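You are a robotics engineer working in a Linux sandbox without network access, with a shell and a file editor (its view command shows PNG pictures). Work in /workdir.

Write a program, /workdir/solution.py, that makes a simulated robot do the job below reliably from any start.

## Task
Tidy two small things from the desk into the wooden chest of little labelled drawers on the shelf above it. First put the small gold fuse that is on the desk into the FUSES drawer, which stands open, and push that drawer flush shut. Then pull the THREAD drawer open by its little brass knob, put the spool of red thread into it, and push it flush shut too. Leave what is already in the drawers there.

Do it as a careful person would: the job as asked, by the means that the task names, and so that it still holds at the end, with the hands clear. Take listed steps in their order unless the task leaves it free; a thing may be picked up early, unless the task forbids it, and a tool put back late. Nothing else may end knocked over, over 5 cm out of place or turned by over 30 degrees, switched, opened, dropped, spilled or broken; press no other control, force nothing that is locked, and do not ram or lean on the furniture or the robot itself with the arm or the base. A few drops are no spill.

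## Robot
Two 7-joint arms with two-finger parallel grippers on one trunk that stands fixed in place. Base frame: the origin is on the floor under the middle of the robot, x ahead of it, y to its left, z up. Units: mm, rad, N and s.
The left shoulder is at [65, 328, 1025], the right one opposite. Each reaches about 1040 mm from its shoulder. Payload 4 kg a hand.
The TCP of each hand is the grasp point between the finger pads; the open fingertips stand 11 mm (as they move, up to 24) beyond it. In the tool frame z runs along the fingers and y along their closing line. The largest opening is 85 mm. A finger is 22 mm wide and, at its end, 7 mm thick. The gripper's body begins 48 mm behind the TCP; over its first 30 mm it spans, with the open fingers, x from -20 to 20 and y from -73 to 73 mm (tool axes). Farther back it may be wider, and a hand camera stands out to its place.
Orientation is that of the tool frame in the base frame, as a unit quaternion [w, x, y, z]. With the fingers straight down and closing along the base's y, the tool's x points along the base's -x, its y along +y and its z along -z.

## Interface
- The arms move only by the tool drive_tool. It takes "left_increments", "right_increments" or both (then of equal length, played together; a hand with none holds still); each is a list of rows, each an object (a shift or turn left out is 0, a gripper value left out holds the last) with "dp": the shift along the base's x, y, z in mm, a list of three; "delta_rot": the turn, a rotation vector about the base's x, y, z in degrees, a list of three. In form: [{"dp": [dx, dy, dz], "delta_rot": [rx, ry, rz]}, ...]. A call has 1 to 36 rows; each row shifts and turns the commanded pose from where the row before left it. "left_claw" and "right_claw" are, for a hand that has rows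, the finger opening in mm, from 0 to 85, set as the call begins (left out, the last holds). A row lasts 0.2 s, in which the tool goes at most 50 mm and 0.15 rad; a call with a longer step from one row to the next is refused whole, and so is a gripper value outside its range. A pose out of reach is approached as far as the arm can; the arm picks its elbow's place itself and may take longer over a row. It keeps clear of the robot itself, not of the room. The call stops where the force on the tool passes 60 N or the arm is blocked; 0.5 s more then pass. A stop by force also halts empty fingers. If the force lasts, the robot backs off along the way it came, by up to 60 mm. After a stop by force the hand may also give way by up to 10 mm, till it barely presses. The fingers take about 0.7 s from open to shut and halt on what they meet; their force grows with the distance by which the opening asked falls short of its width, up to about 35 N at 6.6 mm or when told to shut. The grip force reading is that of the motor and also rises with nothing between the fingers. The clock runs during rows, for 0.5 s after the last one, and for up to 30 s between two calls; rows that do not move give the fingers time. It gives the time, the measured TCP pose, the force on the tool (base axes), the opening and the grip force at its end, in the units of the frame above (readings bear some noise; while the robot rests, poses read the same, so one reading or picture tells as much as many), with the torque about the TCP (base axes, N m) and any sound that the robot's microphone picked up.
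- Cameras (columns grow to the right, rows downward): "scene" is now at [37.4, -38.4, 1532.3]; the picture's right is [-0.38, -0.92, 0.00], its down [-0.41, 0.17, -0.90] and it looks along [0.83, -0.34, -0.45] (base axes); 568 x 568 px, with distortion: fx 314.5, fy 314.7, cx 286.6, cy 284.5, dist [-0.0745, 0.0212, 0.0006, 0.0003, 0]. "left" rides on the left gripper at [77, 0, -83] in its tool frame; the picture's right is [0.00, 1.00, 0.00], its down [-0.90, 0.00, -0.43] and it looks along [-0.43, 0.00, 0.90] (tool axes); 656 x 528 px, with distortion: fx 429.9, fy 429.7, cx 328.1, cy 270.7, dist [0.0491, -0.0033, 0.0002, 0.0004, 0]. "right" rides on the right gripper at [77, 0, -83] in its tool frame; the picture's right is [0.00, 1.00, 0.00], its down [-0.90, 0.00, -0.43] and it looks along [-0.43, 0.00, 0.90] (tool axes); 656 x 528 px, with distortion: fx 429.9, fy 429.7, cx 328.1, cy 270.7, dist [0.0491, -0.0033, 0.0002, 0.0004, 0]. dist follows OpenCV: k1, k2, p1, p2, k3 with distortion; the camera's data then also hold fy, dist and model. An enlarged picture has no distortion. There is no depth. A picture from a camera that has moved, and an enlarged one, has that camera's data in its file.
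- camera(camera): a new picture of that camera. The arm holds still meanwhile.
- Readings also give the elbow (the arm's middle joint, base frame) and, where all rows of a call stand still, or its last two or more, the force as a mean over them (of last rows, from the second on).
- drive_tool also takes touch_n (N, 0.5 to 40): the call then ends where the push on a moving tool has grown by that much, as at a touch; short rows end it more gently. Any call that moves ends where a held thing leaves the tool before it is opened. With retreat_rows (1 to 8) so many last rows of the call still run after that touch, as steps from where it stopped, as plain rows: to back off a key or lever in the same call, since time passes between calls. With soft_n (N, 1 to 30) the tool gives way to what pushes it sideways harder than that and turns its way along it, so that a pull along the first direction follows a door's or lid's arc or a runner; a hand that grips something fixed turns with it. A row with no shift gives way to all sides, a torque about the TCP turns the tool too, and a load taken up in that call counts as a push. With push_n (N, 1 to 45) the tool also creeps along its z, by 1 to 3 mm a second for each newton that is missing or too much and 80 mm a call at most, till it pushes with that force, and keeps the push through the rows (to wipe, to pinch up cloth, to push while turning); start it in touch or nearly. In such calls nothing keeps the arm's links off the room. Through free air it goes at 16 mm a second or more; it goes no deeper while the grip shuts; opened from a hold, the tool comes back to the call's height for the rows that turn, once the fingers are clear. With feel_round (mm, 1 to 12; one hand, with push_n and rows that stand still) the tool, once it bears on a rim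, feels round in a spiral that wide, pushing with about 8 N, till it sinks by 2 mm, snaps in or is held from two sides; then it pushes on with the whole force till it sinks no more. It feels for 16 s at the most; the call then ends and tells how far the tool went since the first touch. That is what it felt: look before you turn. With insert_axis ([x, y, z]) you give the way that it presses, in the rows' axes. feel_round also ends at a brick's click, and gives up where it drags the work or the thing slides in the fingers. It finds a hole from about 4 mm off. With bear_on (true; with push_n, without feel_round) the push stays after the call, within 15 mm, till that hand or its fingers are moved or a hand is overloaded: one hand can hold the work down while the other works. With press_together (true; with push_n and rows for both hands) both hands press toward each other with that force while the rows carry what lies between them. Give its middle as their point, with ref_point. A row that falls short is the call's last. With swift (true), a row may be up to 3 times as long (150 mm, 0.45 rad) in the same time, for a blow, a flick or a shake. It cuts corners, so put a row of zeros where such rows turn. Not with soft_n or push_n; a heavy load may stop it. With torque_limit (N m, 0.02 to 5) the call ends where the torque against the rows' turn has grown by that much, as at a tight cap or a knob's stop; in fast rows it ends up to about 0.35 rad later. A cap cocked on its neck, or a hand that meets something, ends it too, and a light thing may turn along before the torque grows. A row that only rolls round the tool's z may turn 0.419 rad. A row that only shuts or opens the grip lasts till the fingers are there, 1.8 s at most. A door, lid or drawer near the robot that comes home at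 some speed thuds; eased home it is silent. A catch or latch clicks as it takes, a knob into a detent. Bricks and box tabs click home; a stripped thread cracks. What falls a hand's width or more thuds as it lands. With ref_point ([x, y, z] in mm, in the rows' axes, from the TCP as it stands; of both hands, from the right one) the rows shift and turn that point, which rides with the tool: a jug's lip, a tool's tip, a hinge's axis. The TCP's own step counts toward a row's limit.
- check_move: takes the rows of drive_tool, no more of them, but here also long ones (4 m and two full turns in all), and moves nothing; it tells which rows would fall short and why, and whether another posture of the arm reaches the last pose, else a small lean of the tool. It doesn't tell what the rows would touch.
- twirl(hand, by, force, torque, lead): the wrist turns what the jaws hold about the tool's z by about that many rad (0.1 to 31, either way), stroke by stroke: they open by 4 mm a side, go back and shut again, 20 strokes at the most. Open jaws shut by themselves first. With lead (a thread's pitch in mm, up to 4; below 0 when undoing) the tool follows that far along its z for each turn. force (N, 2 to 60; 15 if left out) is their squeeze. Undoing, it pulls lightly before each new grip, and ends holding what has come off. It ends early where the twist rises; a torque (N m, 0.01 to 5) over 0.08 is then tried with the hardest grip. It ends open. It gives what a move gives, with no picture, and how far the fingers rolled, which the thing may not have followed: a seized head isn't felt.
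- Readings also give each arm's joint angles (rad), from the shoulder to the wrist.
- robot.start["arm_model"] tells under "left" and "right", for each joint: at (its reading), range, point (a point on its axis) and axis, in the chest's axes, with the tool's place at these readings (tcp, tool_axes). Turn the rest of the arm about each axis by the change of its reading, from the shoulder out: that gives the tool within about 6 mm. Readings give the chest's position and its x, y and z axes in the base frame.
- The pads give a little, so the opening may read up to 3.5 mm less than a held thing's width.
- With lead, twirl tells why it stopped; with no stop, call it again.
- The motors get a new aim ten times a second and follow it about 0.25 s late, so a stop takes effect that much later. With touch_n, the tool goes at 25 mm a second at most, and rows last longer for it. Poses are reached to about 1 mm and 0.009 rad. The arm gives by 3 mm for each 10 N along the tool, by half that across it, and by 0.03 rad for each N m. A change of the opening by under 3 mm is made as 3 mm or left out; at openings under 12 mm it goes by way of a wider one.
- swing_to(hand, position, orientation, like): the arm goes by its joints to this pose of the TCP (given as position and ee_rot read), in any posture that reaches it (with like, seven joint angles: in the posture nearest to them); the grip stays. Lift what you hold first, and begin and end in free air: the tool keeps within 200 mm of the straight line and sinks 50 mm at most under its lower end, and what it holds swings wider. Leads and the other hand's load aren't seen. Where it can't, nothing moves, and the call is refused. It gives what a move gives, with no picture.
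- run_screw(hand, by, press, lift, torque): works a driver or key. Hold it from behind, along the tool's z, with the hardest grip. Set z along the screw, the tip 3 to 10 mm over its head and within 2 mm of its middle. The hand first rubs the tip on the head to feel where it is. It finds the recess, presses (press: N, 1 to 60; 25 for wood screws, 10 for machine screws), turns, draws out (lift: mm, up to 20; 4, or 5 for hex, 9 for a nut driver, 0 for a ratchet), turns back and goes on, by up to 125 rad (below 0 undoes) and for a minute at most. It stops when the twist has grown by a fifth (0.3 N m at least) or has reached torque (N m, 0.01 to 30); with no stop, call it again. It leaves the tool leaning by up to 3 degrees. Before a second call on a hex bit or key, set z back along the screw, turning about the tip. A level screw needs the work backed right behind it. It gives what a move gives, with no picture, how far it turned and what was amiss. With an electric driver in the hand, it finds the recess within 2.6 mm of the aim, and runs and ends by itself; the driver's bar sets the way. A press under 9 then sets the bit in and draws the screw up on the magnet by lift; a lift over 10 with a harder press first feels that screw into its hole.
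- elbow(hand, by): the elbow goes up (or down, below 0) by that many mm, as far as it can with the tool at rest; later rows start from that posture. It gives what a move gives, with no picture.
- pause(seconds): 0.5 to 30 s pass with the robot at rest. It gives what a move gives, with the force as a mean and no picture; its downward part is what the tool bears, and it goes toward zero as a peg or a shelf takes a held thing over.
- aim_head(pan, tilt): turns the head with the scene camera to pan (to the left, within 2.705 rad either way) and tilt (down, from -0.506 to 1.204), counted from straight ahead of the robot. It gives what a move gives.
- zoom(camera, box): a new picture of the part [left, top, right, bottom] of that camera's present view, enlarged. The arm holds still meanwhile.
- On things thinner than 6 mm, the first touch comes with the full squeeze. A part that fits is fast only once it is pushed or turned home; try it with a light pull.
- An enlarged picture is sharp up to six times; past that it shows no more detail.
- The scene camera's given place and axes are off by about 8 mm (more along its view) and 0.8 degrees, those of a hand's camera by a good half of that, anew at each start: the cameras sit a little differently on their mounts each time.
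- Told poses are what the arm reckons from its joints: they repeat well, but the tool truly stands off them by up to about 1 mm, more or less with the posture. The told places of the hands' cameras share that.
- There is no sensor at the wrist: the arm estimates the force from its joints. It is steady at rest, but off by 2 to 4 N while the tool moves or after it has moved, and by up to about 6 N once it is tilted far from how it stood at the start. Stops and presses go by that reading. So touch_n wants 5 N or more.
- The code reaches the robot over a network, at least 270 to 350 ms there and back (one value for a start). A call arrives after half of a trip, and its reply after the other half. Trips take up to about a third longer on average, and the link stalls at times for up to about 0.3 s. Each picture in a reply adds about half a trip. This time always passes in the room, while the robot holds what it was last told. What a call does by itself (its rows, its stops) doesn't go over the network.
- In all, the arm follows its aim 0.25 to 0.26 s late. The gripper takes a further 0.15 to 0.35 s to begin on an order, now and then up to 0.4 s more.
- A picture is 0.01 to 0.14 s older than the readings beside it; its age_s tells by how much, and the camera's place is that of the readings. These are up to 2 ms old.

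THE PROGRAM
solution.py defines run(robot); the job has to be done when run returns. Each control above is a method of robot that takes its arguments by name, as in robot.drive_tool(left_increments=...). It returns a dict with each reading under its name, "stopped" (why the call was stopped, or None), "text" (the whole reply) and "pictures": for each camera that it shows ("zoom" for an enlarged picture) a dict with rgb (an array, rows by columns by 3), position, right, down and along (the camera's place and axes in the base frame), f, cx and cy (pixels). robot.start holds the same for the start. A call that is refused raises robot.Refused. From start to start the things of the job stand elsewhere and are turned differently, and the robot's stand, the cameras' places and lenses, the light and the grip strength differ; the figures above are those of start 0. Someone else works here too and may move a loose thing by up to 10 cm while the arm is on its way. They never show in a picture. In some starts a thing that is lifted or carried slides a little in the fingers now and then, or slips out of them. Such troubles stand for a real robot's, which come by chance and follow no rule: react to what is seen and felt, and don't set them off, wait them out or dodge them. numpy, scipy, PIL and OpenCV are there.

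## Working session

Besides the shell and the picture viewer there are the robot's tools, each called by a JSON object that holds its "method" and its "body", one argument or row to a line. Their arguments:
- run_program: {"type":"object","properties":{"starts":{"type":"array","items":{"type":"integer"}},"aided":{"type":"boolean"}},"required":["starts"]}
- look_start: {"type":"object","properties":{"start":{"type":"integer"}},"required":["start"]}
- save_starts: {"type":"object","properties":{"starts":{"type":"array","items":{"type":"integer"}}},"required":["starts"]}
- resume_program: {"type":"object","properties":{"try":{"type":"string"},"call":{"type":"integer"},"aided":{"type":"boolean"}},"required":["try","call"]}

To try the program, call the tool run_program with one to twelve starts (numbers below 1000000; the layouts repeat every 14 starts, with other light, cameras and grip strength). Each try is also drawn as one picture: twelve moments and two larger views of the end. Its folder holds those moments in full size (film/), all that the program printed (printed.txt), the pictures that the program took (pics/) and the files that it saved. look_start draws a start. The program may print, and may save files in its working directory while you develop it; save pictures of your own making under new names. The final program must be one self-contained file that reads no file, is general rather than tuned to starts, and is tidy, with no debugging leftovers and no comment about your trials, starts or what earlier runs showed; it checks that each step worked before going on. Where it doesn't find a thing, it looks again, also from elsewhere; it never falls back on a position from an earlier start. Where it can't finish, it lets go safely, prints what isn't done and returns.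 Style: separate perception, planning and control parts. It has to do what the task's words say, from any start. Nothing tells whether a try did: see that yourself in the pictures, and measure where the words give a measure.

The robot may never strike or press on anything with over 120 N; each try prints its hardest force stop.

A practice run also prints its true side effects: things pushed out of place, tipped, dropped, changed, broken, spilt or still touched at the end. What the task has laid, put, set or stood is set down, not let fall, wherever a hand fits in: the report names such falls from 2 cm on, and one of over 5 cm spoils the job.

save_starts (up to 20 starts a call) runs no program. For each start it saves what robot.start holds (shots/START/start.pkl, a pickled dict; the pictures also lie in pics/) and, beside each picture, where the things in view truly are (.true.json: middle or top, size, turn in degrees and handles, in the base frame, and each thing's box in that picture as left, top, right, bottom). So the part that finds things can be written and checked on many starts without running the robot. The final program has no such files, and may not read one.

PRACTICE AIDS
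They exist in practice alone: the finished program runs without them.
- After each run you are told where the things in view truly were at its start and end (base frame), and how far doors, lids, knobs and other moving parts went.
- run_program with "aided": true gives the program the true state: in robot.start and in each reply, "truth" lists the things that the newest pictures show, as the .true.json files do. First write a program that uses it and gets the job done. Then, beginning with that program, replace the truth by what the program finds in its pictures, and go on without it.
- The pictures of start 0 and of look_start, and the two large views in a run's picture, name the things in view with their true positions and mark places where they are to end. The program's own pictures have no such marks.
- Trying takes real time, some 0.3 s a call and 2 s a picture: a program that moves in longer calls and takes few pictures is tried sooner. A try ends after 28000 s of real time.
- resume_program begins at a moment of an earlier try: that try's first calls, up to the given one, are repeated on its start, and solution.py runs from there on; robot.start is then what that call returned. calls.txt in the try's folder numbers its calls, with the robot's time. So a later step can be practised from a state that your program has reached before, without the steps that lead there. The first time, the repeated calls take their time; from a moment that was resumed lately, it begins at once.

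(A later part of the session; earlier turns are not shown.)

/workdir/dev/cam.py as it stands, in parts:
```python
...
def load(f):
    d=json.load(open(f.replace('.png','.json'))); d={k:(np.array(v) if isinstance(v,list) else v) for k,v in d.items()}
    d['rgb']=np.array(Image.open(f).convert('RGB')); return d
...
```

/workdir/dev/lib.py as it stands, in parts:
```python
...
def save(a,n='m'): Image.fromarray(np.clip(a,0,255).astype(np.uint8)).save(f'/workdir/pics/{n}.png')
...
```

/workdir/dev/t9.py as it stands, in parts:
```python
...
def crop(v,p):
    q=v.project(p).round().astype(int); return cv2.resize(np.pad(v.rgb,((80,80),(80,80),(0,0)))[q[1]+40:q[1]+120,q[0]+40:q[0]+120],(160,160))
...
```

{"method": "run_program", "body": {
  "starts": [100,101]
}}

```text
start 100: the program ran to its end; ended at 457 s after 180 calls; force stops 0; side effects: none; picture: runs/025_start100/film.png
truly, at the start (base frame, mm): plug fuse middle [652.0, -239.0, 774.0], turned 13.0 degrees; fuses drawer middle [663.0, -672.0, 1261.0], slid to 110.0 (shut 0.0, open 115.0); thread spool middle [602.0, -600.0, 782.0], turned -162.0 degrees; right hearing aid middle [507.0, -406.0, 765.0], turned -135.0 degrees; left hearing aid middle [563.0, -350.0, 765.0], turned -135.0 degrees; reading glasses middle [339.0, -552.0, 769.0], turned -135.0 degrees
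truly, at the end (base frame, mm): fuses drawer middle [741.0, -749.0, 1261.0], slid to 0.0 (shut 0.0, open 115.0); thread drawer middle [667.0, -824.0, 1261.0], slid to 0.0 (shut 0.0, open 115.0); reading glasses middle [339.0, -552.0, 769.0], turned -135.0 degrees; ultrasonic cleaner lid middle [508.0, -762.0, 862.0], turned to -0.0 degrees (shut 0.0, open 105.0); ultrasonic cleaner clean key middle [412.0, -731.0, 793.0], slid to -0.0 (shut 0.0, open 4.0); right hearing aid middle [507.0, -406.0, 765.0], turned -135.0 degrees; brooch middle [240.0, -651.0, 766.0], turned -135.0 degrees; hearing aid dryer dry key middle [621.0, -529.0, 791.0], slid to -0.0 (shut 0.0, open 4.0); ultrasonic cleaner middle [490.0, -744.0, 807.0], turned -135.0 degrees; left hearing aid middle [563.0, -350.0, 765.0], turned -135.0 degrees; Monday evening lid middle [268.0, -794.0, 784.0], turned to -0.0 degrees (shut 0.0, open 125.0); hearing aid dryer lid middle [689.0, -562.0, 821.0], turned to -0.0 degrees (shut 0.0, open 105.0); Tuesday evening lid middle [250.0, -812.0, 784.0], turned to -0.0 degrees (shut 0.0, open 125.0); hearing aid dryer middle [674.0, -546.0, 787.0], turned -135.0 degrees
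truly, parts that move: fuses drawer slides from 0 (shut) to 115 (open) mm: 110 at the start, -0 to 110 on the way, 0 at the end; ultrasonic cleaner lid turns from 0 (shut) to 105 (open) degrees: -0 at the start, -0 to -0 on the way, -0 at the end; hearing aid dryer lid turns from 0 (shut) to 105 (open) degrees: -0 at the start, -0 to -0 on the way, -0 at the end; thread drawer slides from 0 (shut) to 115 (open) mm: 0 at the start, 0 to 107.6 on the way, 0 at the end; ultrasonic cleaner clean key slides from 0 (shut) to 4 (open) mm: -0 at the start, -0 to -0 on the way, -0 at the end; hearing aid dryer dry key slides from 0 (shut) to 4 (open) mm: -0 at the start, -0 to -0 on the way, -0 at the end; Monday evening lid turns from 0 (shut) to 125 (open) degrees: -0 at the start, -0 to -0 on the way, -0 at the end; Tuesday evening lid turns from 0 (shut) to 125 (open) degrees: -0 at the start, -0 to -0 on the way, -0 at the end
The fuse and the spool are in their drawers, and both drawers are shut.

start 101: the program ran to its end; ended at 409 s after 146 calls; force stops 0; side effects: none; picture: runs/025_start101/film.png
truly, at the start (base frame, mm): plug fuse middle [691.0, -507.0, 774.0], turned -16.0 degrees; fuses drawer middle [344.0, -894.0, 1261.0], slid to 110.0 (shut 0.0, open 115.0); thread drawer middle [239.0, -1004.0, 1261.0], slid to 0.0 (shut 0.0, open 115.0)
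truly, at the end (base frame, mm): fuses drawer middle [344.0, -1004.0, 1261.0], slid to -0.0 (shut 0.0, open 115.0); thread drawer middle [239.0, -1004.0, 1261.0], slid to 0.0 (shut 0.0, open 115.0); right hearing aid middle [421.0, -596.0, 765.0], turned -180.0 degrees; left hearing aid middle [501.0, -596.0, 765.0], turned -180.0 degrees; reading glasses middle [200.0, -580.0, 769.0], turned 180.0 degrees; hearing aid dryer dry key middle [416.0, -763.0, 791.0], slid to -0.0 (shut 0.0, open 4.0); hearing aid dryer lid middle [440.0, -835.0, 821.0], turned to -0.0 degrees (shut 0.0, open 105.0); hearing aid dryer middle [440.0, -813.0, 787.0], turned 180.0 degrees; ultrasonic cleaner lid middle [170.0, -848.0, 862.0], turned to -0.0 degrees (shut 0.0, open 105.0); ultrasonic cleaner clean key middle [124.0, -758.0, 793.0], slid to -0.0 (shut 0.0, open 4.0)
truly, parts that move: fuses drawer slides from 0 (shut) to 115 (open) mm: 110 at the start, -0 to 110 on the way, -0 at the end; thread drawer slides from 0 (shut) to 115 (open) mm: 0 at the start, 0 to 109.1 on the way, 0 at the end; ultrasonic cleaner lid turns from 0 (shut) to 105 (open) degrees: -0 at the start, -0 to -0 on the way, -0 at the end; hearing aid dryer dry key slides from 0 (shut) to 4 (open) mm: -0 at the start, -0 to -0 on the way, -0 at the end; hearing aid dryer lid turns from 0 (shut) to 105 (open) degrees: -0 at the start, -0 to -0 on the way, -0 at the end; ultrasonic cleaner clean key slides from 0 (shut) to 4 (open) mm: -0 at the start, -0 to -0 on the way, -0 at the end; magnets drawer slides from 0 (shut) to 115 (open) mm: 0 at the start, 0 to 0 on the way, 0 at the end; chalk drawer slides from 0 (shut) to 115 (open) mm: 0 at the start, 0 to 0 on the way, 0 at the end
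The fuse and the spool are in their drawers, and both drawers are shut.
```

View /workdir/runs/025_start100/film.png

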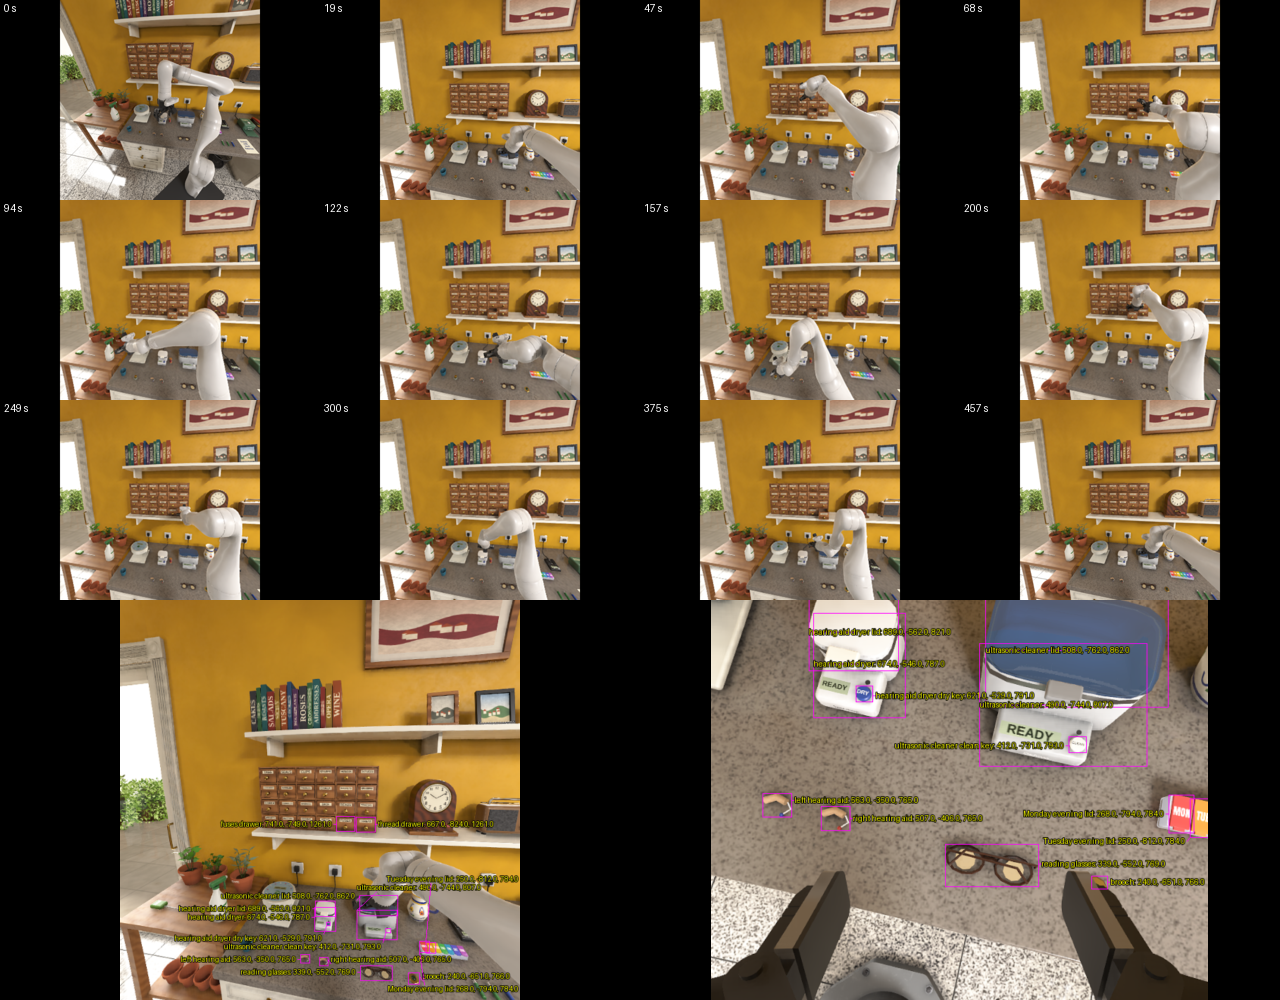

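```bash
cd /workdir && ls runs/025_start100 runs/025_start100/film; ls runs/025_start100/pics | head -100 | tr '\n' ' '; head -5 runs/025_start100/calls.txt; cat dev/mont.py
```

```text
runs/025_start100:
calls.txt
film
film.png
pics
printed.txt
solution.py

runs/025_start100/film:
00_0s.png
01_19s.png
02_47s.png
03_68s.png
04_94s.png
05_122s.png
06_157s.png
07_200s.png
08_249s.png
09_300s.png
10_375s.png
11_457s.png
000_left.json 000_left.png 000_right.json 000_right.png 000_scene.json 000_scene.png 006_scene.json 006_scene.png 008_scene.json 008_scene.png 009_zoom.json 009_zoom.png 012_right.json 012_right.png 015_right.json 015_right.png 017_right.json 017_right.png 020_right.json 020_right.png 022_right.json 022_right.png 027_right.json 027_right.png 031_right.json 031_right.png 034_right.json 034_right.png 038_right.json 038_right.png 042_right.json 042_right.png 050_right.json 050_right.png 053_right.json 053_right.png 076_right.json 076_right.png 079_right.json 079_right.png 081_right.json 081_right.png 083_right.json 083_right.png 086_right.json 086_right.png 093_right.json 093_right.png 114_right.json 114_right.png 130_right.json 130_right.png 132_right.json 132_right.png 144_right.json 144_right.png 147_right.json 147_right.png 150_right.json 150_right.png 153_right.json 153_right.png 155_right.json 155_right.png 159_right.json 159_right.png 162_right.json 162_right.png 165_right.json 165_right.png 167_right.json 167_right.png 172_right.json 172_right.png 174_right.json 174_right.png 181_right.json 181_right.png 204_right.json 204_right.png 218_right.json 218_right.png 1 7.9 s swing_to
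2 15.4 s swing_to
3 16.9 s aim_head
4 17.2 s camera
5 18.9 s aim_head
import sys
from PIL import Image, ImageDraw
def mont(files,out,cols=3,size=None):
    ims=[Image.open(f).convert('RGB') for f in files]
    if size: ims=[i.resize((size,int(size*i.height/i.width))) for i in ims]
    w=max(i.width for i in ims);h=max(i.height for i in ims)
    W=Image.new('RGB',(w*min(cols,len(ims)),h*((len(ims)+cols-1)//cols)))
    d=ImageDraw.Draw(W)
    for k,i in enumerate(ims):
        W.paste(i,(w*(k%cols),h*(k//cols))); d.text((w*(k%cols)+3,h*(k//cols)+3),'/'.join(files[k].split('/')[-3::2]),fill=(0,255,255))
    W.save(out)
if __name__=='__main__':
    cols=int(sys.argv[1]); size=int(sys.argv[2])
    mont(sys.argv[3:],'/workdir/pics/m.png',cols,size)
```

```bash
cd /workdir && cat runs/025_start100/pics/114_right.json | head -c 600; echo; cat > dev/inside.py <<'EOF'
"""montage of the looks into the drawers for runs"""
import sys, glob, json, numpy as np
from PIL import Image, ImageDraw
rows=[]
for r in sys.argv[1:]:
    row=[]
    for j in sorted(glob.glob(f'/workdir/runs/{r}/pics/*_[lr]*.json')):
        if 'true' in j: continue
        d=json.load(open(j))
        if d['position'][2]>1330 and d['along'][2]<-0.66 and d['position'][2]<1520 and '000_' not in j:
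            im=Image.open(j[:-5]+'.png').convert('RGB').crop((178,120,478,420)).resize((200,200))
            ImageDraw.Draw(im).text((2,2),r[-8:]+' '+j.split('/')[-1][:3],fill=(0,255,255))
            row.append(im)
    rows.append(row[-7:])
W=Image.new('RGB',(200*max(map(len,rows)),200*len(rows)))
for i,row in enumerate(rows):
    for k,im in enumerate(row): W.paste(im,(200*k,200*i))
W.save('/workdir/pics/m.png')
EOF
python3 dev/inside.py 025_start100 025_start101
```

```text
{"position": [576.7, -609.8, 1447.2], "right": [-0.5753, -0.8179, -0.0031], "down": [-0.7179, 0.5068, -0.4772], "along": [0.3919, -0.2723, -0.8788], "f": 429.9, "cx": 328.1, "cy": 270.7, "fy": 429.7, "dist": [0.0491, -0.0033, 0.0002, 0.0004, 0], "model": "radial", "age_s": 0.079}
```

View /workdir/pics/m.png

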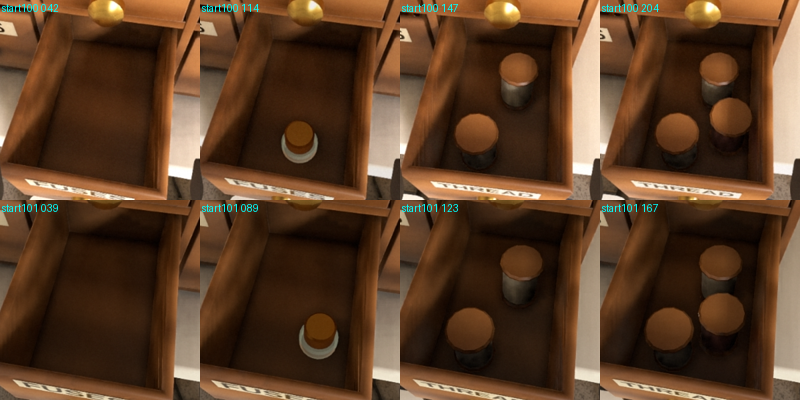

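{"method": "run_program", "body": {
  "starts": [102,103,104,105,106,107]
}}

```text
start 102: the program ran to its end; ended at 380 s after 139 calls; force stops 0; side effects: none; picture: runs/026_start102/film.png
truly, at the start (base frame, mm): plug fuse middle [575.0, 494.0, 774.0], turned 111.0 degrees; fuses drawer middle [894.0, 244.0, 1261.0], slid to 110.0 (shut 0.0, open 115.0); thread drawer middle [1004.0, 139.0, 1261.0], slid to 0.0 (shut 0.0, open 115.0); thread spool middle [672.0, 289.0, 782.0], turned 169.0 degrees; rechargeable battery middle [580.0, -353.0, 766.0], turned -90.0 degrees; rechargeable battery middle [580.0, -308.0, 766.0], turned -90.0 degrees; rechargeable battery middle [580.0, -263.0, 766.0], turned -90.0 degrees; right hearing aid middle [596.0, 321.0, 765.0], turned -90.0 degrees; left hearing aid middle [596.0, 401.0, 765.0], turned -90.0 degrees; shopping list middle [580.0, -480.0, 761.0], its own corners [[506.0, -436.0, 760.0], [515.0, -536.0, 761.0], [654.0, -524.0, 760.0], [645.0, -424.0, 760.0]], 100% lying open
truly, at the end (base frame, mm): plug fuse middle [990.0, 243.0, 1253.0], turned 129.0 degrees; fuses drawer middle [1004.0, 244.0, 1261.0], slid to -0.0 (shut 0.0, open 115.0); thread drawer middle [1004.0, 139.0, 1261.0], slid to -0.0 (shut 0.0, open 115.0); thread spool middle [983.0, 121.0, 1261.0], turned 155.0 degrees; paid stamp middle [560.0, -620.0, 794.0], turned -90.0 degrees; shopping list middle [580.0, -480.0, 761.0], its own corners [[506.0, -436.0, 760.0], [515.0, -536.0, 761.0], [654.0, -524.0, 760.0], [645.0, -424.0, 760.0]], 100% lying open; left hearing aid middle [596.0, 401.0, 765.0], turned -90.0 degrees; rechargeable battery middle [580.0, -353.0, 766.0], turned -90.0 degrees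; pill cup middle [600.0, 670.0, 780.0], turned -90.0 degrees; rechargeable battery middle [580.0, -308.0, 766.0], turned -90.0 degrees; receipt pad middle [580.0, -730.0, 764.0], turned -90.0 degrees; right hearing aid middle [596.0, 321.0, 765.0], turned -90.0 degrees
truly, parts that move: fuses drawer slides from 0 (shut) to 115 (open) mm: 110 at the start, -0 to 110 on the way, -0 at the end; thread drawer slides from 0 (shut) to 115 (open) mm: 0 at the start, 0 to 108.3 on the way, -0 at the end; chalk drawer slides from 0 (shut) to 115 (open) mm: 0 at the start, 0 to 0 on the way, 0 at the end; magnets drawer slides from 0 (shut) to 115 (open) mm: 0 at the start, 0 to 0 on the way, 0 at the end; spares drawer slides from 0 (shut) to 115 (open) mm: 0 at the start, 0 to 0 on the way, 0 at the end; rings drawer slides from 0 (shut) to 115 (open) mm: 0 at the start, 0 to 0 on the way, 0 at the end; dice drawer slides from 0 (shut) to 115 (open) mm: 0 at the start, 0 to 0 on the way, 0 at the end; beads drawer slides from 0 (shut) to 115 (open) mm: 0 at the start, 0 to 0 on the way, 0 at the end
The fuse and the spool are in their drawers, and both drawers are shut.

start 103: the program ran to its end; ended at 371 s after 142 calls; force stops 0; side effects: none; picture: runs/026_start103/film.png
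truly, at the start (base frame, mm): plug fuse middle [692.0, -412.0, 774.0], turned -87.0 degrees; fuses drawer middle [805.0, -530.0, 1261.0], slid to 110.0 (shut 0.0, open 115.0); thread spool middle [618.0, -332.0, 782.0], turned 88.0 degrees; reading glasses middle [481.0, -410.0, 769.0], turned -135.0 degrees; brooch middle [382.0, -509.0, 766.0], turned -135.0 degrees
truly, at the end (base frame, mm): fuses drawer middle [882.0, -608.0, 1261.0], slid to -0.0 (shut 0.0, open 115.0); thread drawer middle [808.0, -682.0, 1261.0], slid to -0.0 (shut 0.0, open 115.0); brooch middle [382.0, -509.0, 766.0], turned -135.0 degrees; Monday evening lid middle [409.0, -653.0, 784.0], turned to -0.0 degrees (shut 0.0, open 125.0); Tuesday evening lid middle [391.0, -671.0, 784.0], turned to -0.0 degrees (shut 0.0, open 125.0); Wednesday evening lid middle [373.0, -689.0, 784.0], turned to -0.0 degrees (shut 0.0, open 125.0); Thursday evening lid middle [354.0, -708.0, 784.0], turned to -0.0 degrees (shut 0.0, open 125.0); ultrasonic cleaner clean key middle [553.0, -590.0, 793.0], slid to -0.0 (shut 0.0, open 4.0); reading glasses middle [481.0, -410.0, 769.0], turned -135.0 degrees; Friday evening lid middle [336.0, -726.0, 784.0], turned to -0.0 degrees (shut 0.0, open 125.0); evening pill box middle [355.0, -709.0, 771.0], turned -135.0 degrees; rechargeable battery middle [224.0, -667.0, 766.0], turned -135.0 degrees; Saturday evening lid middle [318.0, -745.0, 784.0], turned to -0.0 degrees (shut 0.0, open 125.0); ultrasonic cleaner lid middle [649.0, -621.0, 862.0], turned to -0.0 degrees (shut 0.0, open 105.0); Sunday evening lid middle [299.0, -763.0, 784.0], turned to -0.0 degrees (shut 0.0, open 125.0); rechargeable battery middle [193.0, -698.0, 766.0], turned -135.0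 degrees
truly, parts that move: fuses drawer slides from 0 (shut) to 115 (open) mm: 110 at the start, -0 to 110 on the way, -0 at the end; Monday evening lid turns from 0 (shut) to 125 (open) degrees: -0 at the start, -0 to -0 on the way, -0 at the end; Tuesday evening lid turns from 0 (shut) to 125 (open) degrees: -0 at the start, -0 to -0 on the way, -0 at the end; Wednesday evening lid turns from 0 (shut) to 125 (open) degrees: -0 at the start, -0 to -0 on the way, -0 at the end; Thursday evening lid turns from 0 (shut) to 125 (open) degrees: -0 at the start, -0 to -0 on the way, -0 at the end; ultrasonic cleaner clean key slides from 0 (shut) to 4 (open) mm: -0 at the start, -0 to -0 on the way, -0 at the end; Friday evening lid turns from 0 (shut) to 125 (open) degrees: -0 at the start, -0 to -0 on the way, -0 at the end; Saturday evening lid turns from 0 (shut) to 125 (open) degrees: -0 at the start, -0 to -0 on the way, -0 at the end
The fuse and the spool are in their drawers, and both drawers are shut.

start 104: the program ran to its end; ended at 421 s after 156 calls; force stops 0; side effects: none; picture: runs/026_start104/film.png
truly, at the start (base frame, mm): plug fuse middle [769.0, -220.0, 774.0], turned -30.0 degrees; fuses drawer middle [734.0, -601.0, 1261.0], slid to 110.0 (shut 0.0, open 115.0); thread drawer middle [737.0, -753.0, 1261.0], slid to 0.0 (shut 0.0, open 115.0); thread spool middle [503.0, -459.0, 782.0], turned -33.0 degrees; reading glasses middle [410.0, -481.0, 769.0], turned -135.0 degrees; right hearing aid middle [577.0, -336.0, 765.0], turned -135.0 degrees; brooch middle [311.0, -580.0, 766.0], turned -135.0 degrees
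truly, at the end (base frame, mm): fuses drawer middle [812.0, -679.0, 1261.0], slid to -0.0 (shut 0.0, open 115.0); thread drawer middle [737.0, -753.0, 1261.0], slid to -0.0 (shut 0.0, open 115.0); reading glasses middle [410.0, -481.0, 769.0], turned -135.0 degrees; brooch middle [311.0, -580.0, 766.0], turned -135.0 degrees; ultrasonic cleaner clean key middle [483.0, -660.0, 793.0], slid to -0.0 (shut 0.0, open 4.0); ultrasonic cleaner lid middle [578.0, -691.0, 862.0], turned to -0.0 degrees (shut 0.0, open 105.0); Monday evening lid middle [339.0, -723.0, 784.0], turned to -0.0 degrees (shut 0.0, open 125.0); Tuesday evening lid middle [320.0, -742.0, 784.0], turned to -0.0 degrees (shut 0.0, open 125.0); Wednesday evening lid middle [302.0, -760.0, 784.0], turned to -0.0 degrees (shut 0.0, open 125.0); ultrasonic cleaner middle [560.0, -674.0, 807.0], turned -135.0 degrees; Thursday evening lid middle [284.0, -779.0, 784.0], turned to -0.0 degrees (shut 0.0, open 125.0); evening pill box middle [284.0, -779.0, 771.0], turned -135.0 degrees; Friday evening lid middle [265.0, -797.0, 784.0], turned to -0.0 degrees (shut 0.0, open 125.0); right hearing aid middle [577.0, -336.0, 765.0], turned -135.0 degrees; rechargeable battery middle [154.0, -737.0, 766.0], turned -135.0 degrees; Saturday evening lid middle [247.0, -815.0, 784.0], turned to -0.0 degrees (shut 0.0, open 125.0)
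truly, parts that move: fuses drawer slides from 0 (shut) to 115 (open) mm: 110 at the start, -0 to 110.3 on the way, -0 at the end; thread drawer slides from 0 (shut) to 115 (open) mm: 0 at the start, 0 to 108.5 on the way, -0 at the end; ultrasonic cleaner clean key slides from 0 (shut) to 4 (open) mm: -0 at the start, -0 to -0 on the way, -0 at the end; ultrasonic cleaner lid turns from 0 (shut) to 105 (open) degrees: -0 at the start, -0 to -0 on the way, -0 at the end; Monday evening lid turns from 0 (shut) to 125 (open) degrees: -0 at the start, -0 to -0 on the way, -0 at the end; Tuesday evening lid turns from 0 (shut) to 125 (open) degrees: -0 at the start, -0 to -0 on the way, -0 at the end; Wednesday evening lid turns from 0 (shut) to 125 (open) degrees: -0 at the start, -0 to -0 on the way, -0 at the end; hearing aid dryer dry key slides from 0 (shut) to 4 (open) mm: -0 at the start, -0 to -0 on the way, -0 at the end
The fuse and the spool are in their drawers, and both drawers are shut.

start 105: the program ran to its end; ended at 449 s after 159 calls; force stops 0; side effects: none; picture: runs/026_start105/film.png
truly, at the start (base frame, mm): plug fuse middle [665.0, -146.0, 774.0], turned -124.0 degrees; fuses drawer middle [663.0, -601.0, 1261.0], slid to 110.0 (shut 0.0, open 115.0); thread drawer middle [667.0, -753.0, 1261.0], slid to 0.0 (shut 0.0, open 115.0); thread spool middle [602.0, -592.0, 782.0], turned 44.0 degrees; right hearing aid middle [507.0, -336.0, 765.0], turned -135.0 degrees; reading glasses middle [339.0, -481.0, 769.0], turned -135.0 degrees; left hearing aid middle [563.0, -279.0, 765.0], turned -135.0 degrees; hearing aid dryer dry key middle [621.0, -458.0, 791.0], slid to -0.0 (shut 0.0, open 4.0)
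truly, at the end (base frame, mm): fuses drawer middle [741.0, -679.0, 1261.0], slid to -0.0 (shut 0.0, open 115.0); thread drawer middle [667.0, -753.0, 1261.0], slid to -0.0 (shut 0.0, open 115.0); ultrasonic cleaner lid middle [508.0, -691.0, 862.0], turned to -0.0 degrees (shut 0.0, open 105.0); reading glasses middle [339.0, -481.0, 769.0], turned -135.0 degrees; ultrasonic cleaner clean key middle [412.0, -660.0, 793.0], slid to -0.0 (shut 0.0, open 4.0); brooch middle [240.0, -580.0, 766.0], turned -135.0 degrees; ultrasonic cleaner middle [490.0, -674.0, 807.0], turned -135.0 degrees; Monday evening lid middle [268.0, -723.0, 784.0], turned to -0.0 degrees (shut 0.0, open 125.0); Tuesday evening lid middle [250.0, -742.0, 784.0], turned to -0.0 degrees (shut 0.0, open 125.0); right hearing aid middle [507.0, -336.0, 765.0], turned -135.0 degrees; hearing aid dryer dry key middle [621.0, -458.0, 791.0], slid to -0.0 (shut 0.0, open 4.0); Wednesday evening lid middle [231.0, -760.0, 784.0], turned to -0.0 degrees (shut 0.0, open 125.0); hearing aid dryer lid middle [689.0, -491.0, 821.0], turned to -0.0 degrees (shut 0.0, open 105.0); Thursday evening lid middle [213.0, -779.0, 784.0], turned to -0.0 degrees (shut 0.0, open 125.0); evening pill box middle [214.0, -779.0, 771.0], turned -135.0 degrees; Friday evening lid middle [194.0, -797.0, 784.0], turned to -0.0 degrees (shut 0.0, open 125.0)
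truly, parts that move: fuses drawer slides from 0 (shut) to 115 (open) mm: 110 at the start, -0 to 110 on the way, -0 at the end; thread drawer slides from 0 (shut) to 115 (open) mm: 0 at the start, 0 to 107.4 on the way, -0 at the end; hearing aid dryer dry key slides from 0 (shut) to 4 (open) mm: -0 at the start, -0 to -0 on the way, -0 at the end; ultrasonic cleaner lid turns from 0 (shut) to 105 (open) degrees: -0 at the start, -0 to -0 on the way, -0 at the end; ultrasonic cleaner clean key slides from 0 (shut) to 4 (open) mm: -0 at the start, -0 to -0 on the way, -0 at the end; hearing aid dryer lid turns from 0 (shut) to 105 (open) degrees: -0 at the start, -0 to -0 on the way, -0 at the end; Monday evening lid turns from 0 (shut) to 125 (open) degrees: -0 at the start, -0 to -0 on the way, -0 at the end; Tuesday evening lid turns from 0 (shut) to 125 (open) degrees: -0 at the start, -0 to -0 on the way, -0 at the end
The fuse and the spool are in their drawers, and both drawers are shut.

start 106: the program ran to its end; ended at 512 s after 172 calls; force stops 0; side effects: none; picture: runs/026_start106/film.png
truly, at the start (base frame, mm): plug fuse middle [872.0, 242.0, 774.0], turned 72.0 degrees; fuses drawer middle [894.0, 44.0, 1261.0], slid to 110.0 (shut 0.0, open 115.0); thread drawer middle [1004.0, -61.0, 1261.0], slid to 0.0 (shut 0.0, open 115.0); thread spool middle [558.0, 60.0, 782.0], turned -124.0 degrees; brooch middle [580.0, -240.0, 766.0], turned -90.0 degrees; rechargeable battery middle [580.0, -463.0, 766.0], turned -90.0 degrees; pill cup middle [600.0, 470.0, 780.0], turned -90.0 degrees
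truly, at the end (base frame, mm): fuses drawer middle [1004.0, 44.0, 1261.0], slid to -0.0 (shut 0.0, open 115.0); thread drawer middle [1004.0, -61.0, 1261.0], slid to -0.0 (shut 0.0, open 115.0); rechargeable battery middle [580.0, -508.0, 766.0], turned -90.0 degrees; rechargeable battery middle [580.0, -553.0, 766.0], turned -90.0 degrees; rechargeable battery middle [580.0, -463.0, 766.0], turned -90.0 degrees; pill cup middle [600.0, 470.0, 780.0], turned -90.0 degrees; shopping list middle [580.0, -680.0, 761.0], its own corners [[506.0, -636.0, 760.0], [515.0, -736.0, 761.0], [654.0, -724.0, 760.0], [645.0, -624.0, 760.0]], 100% lying open; plant mister trigger middle [743.0, 664.0, 964.0], turned to -0.0 degrees (shut 0.0, open 24.0); plant mister middle [712.0, 676.0, 908.0], turned 70.0 degrees
truly, parts that move: fuses drawer slides from 0 (shut) to 115 (open) mm: 110 at the start, -0 to 110.2 on the way, -0 at the end; thread drawer slides from 0 (shut) to 115 (open) mm: 0 at the start, 0 to 108.4 on the way, -0 at the end; plant mister trigger turns from 0 (shut) to 24 (open) degrees: -0 at the start, -0 to -0 on the way, -0 at the end; chalk drawer slides from 0 (shut) to 115 (open) mm: 0 at the start, 0 to 0 on the way, 0 at the end; spares drawer slides from 0 (shut) to 115 (open) mm: 0 at the start, 0 to 0 on the way, 0 at the end; magnets drawer slides from 0 (shut) to 115 (open) mm: 0 at the start, 0 to 0 on the way, 0 at the end; dice drawer slides from 0 (shut) to 115 (open) mm: 0 at the start, 0 to 0 on the way, 0 at the end; rings drawer slides from 0 (shut) to 115 (open) mm: 0 at the start, 0 to 0 on the way, 0 at the end
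The fuse and the spool are in their drawers, and both drawers are shut.

start 107: the program ran to its end; ended at 454 s after 159 calls; force stops 0; side effects: none; picture: runs/026_start107/film.png
truly, at the start (base frame, mm): plug fuse middle [641.0, 100.0, 774.0], turned -98.0 degrees; fuses drawer middle [894.0, 44.0, 1261.0], slid to 110.0 (shut 0.0, open 115.0); thread drawer middle [1004.0, -61.0, 1261.0], slid to 0.0 (shut 0.0, open 115.0); thread spool middle [611.0, 17.0, 782.0], turned 112.0 degrees; brooch middle [580.0, -240.0, 766.0], turned -90.0 degrees; rechargeable battery middle [580.0, -463.0, 766.0], turned -90.0 degrees; pill cup middle [600.0, 470.0, 780.0], turned -90.0 degrees
truly, at the end (base frame, mm): plug fuse middle [971.0, 32.0, 1253.0], turned -110.0 degrees; fuses drawer middle [1004.0, 44.0, 1261.0], slid to -0.0 (shut 0.0, open 115.0); thread drawer middle [1004.0, -61.0, 1261.0], slid to -0.0 (shut 0.0, open 115.0); rechargeable battery middle [580.0, -508.0, 766.0], turned -90.0 degrees; rechargeable battery middle [580.0, -553.0, 766.0], turned -90.0 degrees; rechargeable battery middle [580.0, -463.0, 766.0], turned -90.0 degrees; pill cup middle [600.0, 470.0, 780.0], turned -90.0 degrees; shopping list middle [580.0, -680.0, 761.0], its own corners [[506.0, -636.0, 760.0], [515.0, -736.0, 761.0], [654.0, -724.0, 760.0], [645.0, -624.0, 760.0]], 100% lying open; plant mister trigger middle [743.0, 664.0, 964.0], turned to -0.0 degrees (shut 0.0, open 24.0); plant mister middle [712.0, 676.0, 908.0], turned 70.0 degrees
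truly, parts that move: fuses drawer slides from 0 (shut) to 115 (open) mm: 110 at the start, -0 to 110.1 on the way, -0 at the end; thread drawer slides from 0 (shut) to 115 (open) mm: 0 at the start, 0 to 108.7 on the way, -0 at the end; plant mister trigger turns from 0 (shut) to 24 (open) degrees: -0 at the start, -0 to -0 on the way, -0 at the end; chalk drawer slides from 0 (shut) to 115 (open) mm: 0 at the start, 0 to 0 on the way, 0 at the end; spares drawer slides from 0 (shut) to 115 (open) mm: 0 at the start, 0 to 0 on the way, 0 at the end; magnets drawer slides from 0 (shut) to 115 (open) mm: 0 at the start, 0 to 0 on the way, 0 at the end; dice drawer slides from 0 (shut) to 115 (open) mm: 0 at the start, 0 to 0 on the way, 0 at the end; rings drawer slides from 0 (shut) to 115 (open) mm: 0 at the start, 0 to 0 on the way, 0 at the end
The fuse and the spool are in their drawers, and both drawers are shut.
```

```bash
cd /workdir && cmp solution.py dev/clean_v2.txt && echo same && ls runs | tail -9 && python3 dev/inside.py 026_start102 026_start103 026_start104 026_start105 026_start106 026_start107
```

```text
same
024_start82
025_start100
025_start101
026_start102
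026_start103
026_start104
026_start105
026_start106
026_start107
```

View /workdir/pics/m.png

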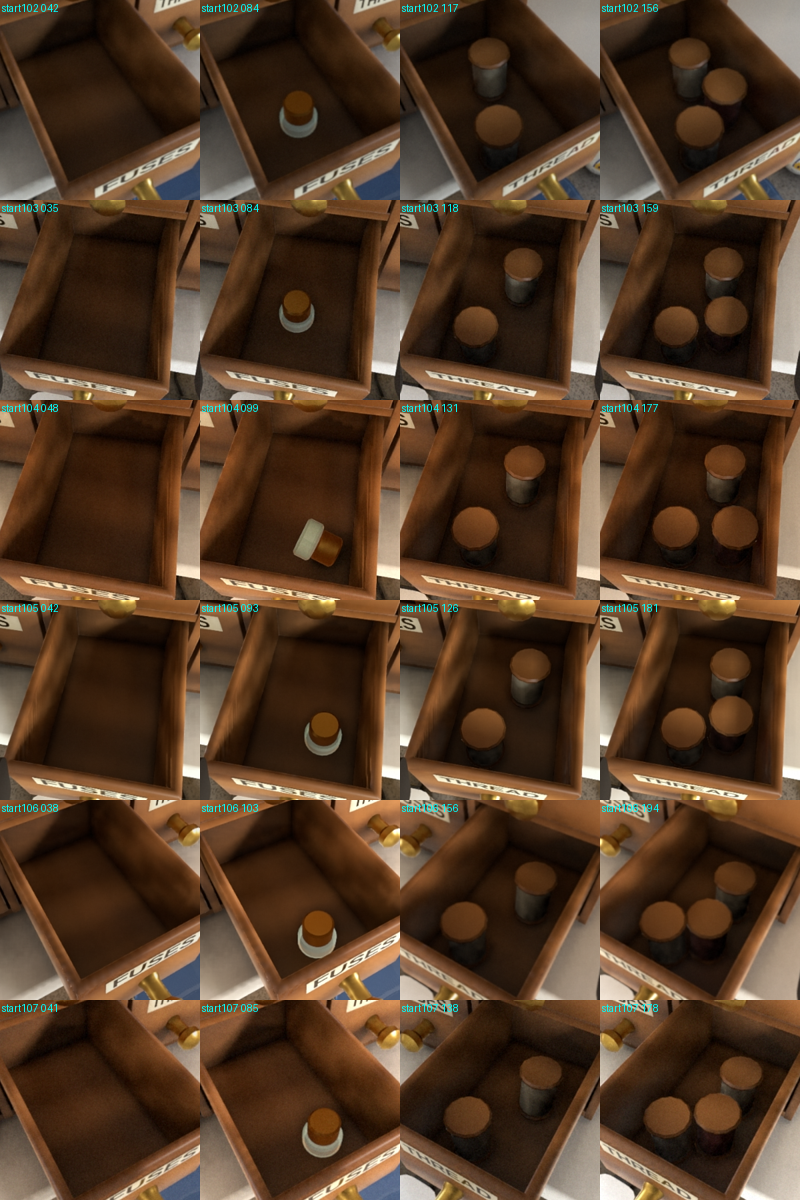

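```bash
cd /workdir && sed -n 60,92p runs/026_start104/calls.txt | tr '\n' ';'; ls runs/026_start104/pics/*.png | xargs -n1 basename | tr '\n' ' '; cat runs/026_start104/printed.txt
```

```text
60 169.4 s swing_to;61 169.7 s check_move;62 172.7 s drive_tool;63 173.8 s drive_tool;64 181.8 s drive_tool;65 184.4 s drive_tool;66 185.7 s pause;67 187.5 s drive_tool;68 189.4 s drive_tool;69 192.2 s drive_tool;70 194.3 s drive_tool;71 196.4 s swing_to;72 196.7 s camera;73 198.8 s drive_tool;74 199.4 s check_move;75 200.9 s drive_tool;76 201.5 s check_move;77 206.3 s drive_tool;78 207.4 s drive_tool;79 212.9 s drive_tool;80 219.3 s drive_tool;81 220.6 s drive_tool;82 222.7 s drive_tool;83 227.2 s swing_to;84 227.5 s camera;85 231.4 s swing_to;86 231.8 s camera;87 233.7 s drive_tool;88 239.4 s swing_to;89 242.7 s drive_tool;90 244.8 s drive_tool;91 250.3 s drive_tool;92 252.6 s drive_tool;000_left.png 000_right.png 000_scene.png 006_scene.png 008_scene.png 009_zoom.png 012_right.png 015_right.png 017_right.png 026_right.png 028_right.png 032_right.png 037_right.png 040_right.png 045_right.png 048_right.png 055_right.png 058_right.png 061_right.png 063_right.png 067_right.png 070_right.png 076_right.png 099_right.png 113_right.png 116_right.png 128_right.png 131_right.png 135_right.png 138_right.png 143_right.png 146_right.png 148_right.png 155_right.png 177_right.png 192_right.png The fuse and the spool are in their drawers, and both drawers are shut.
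```

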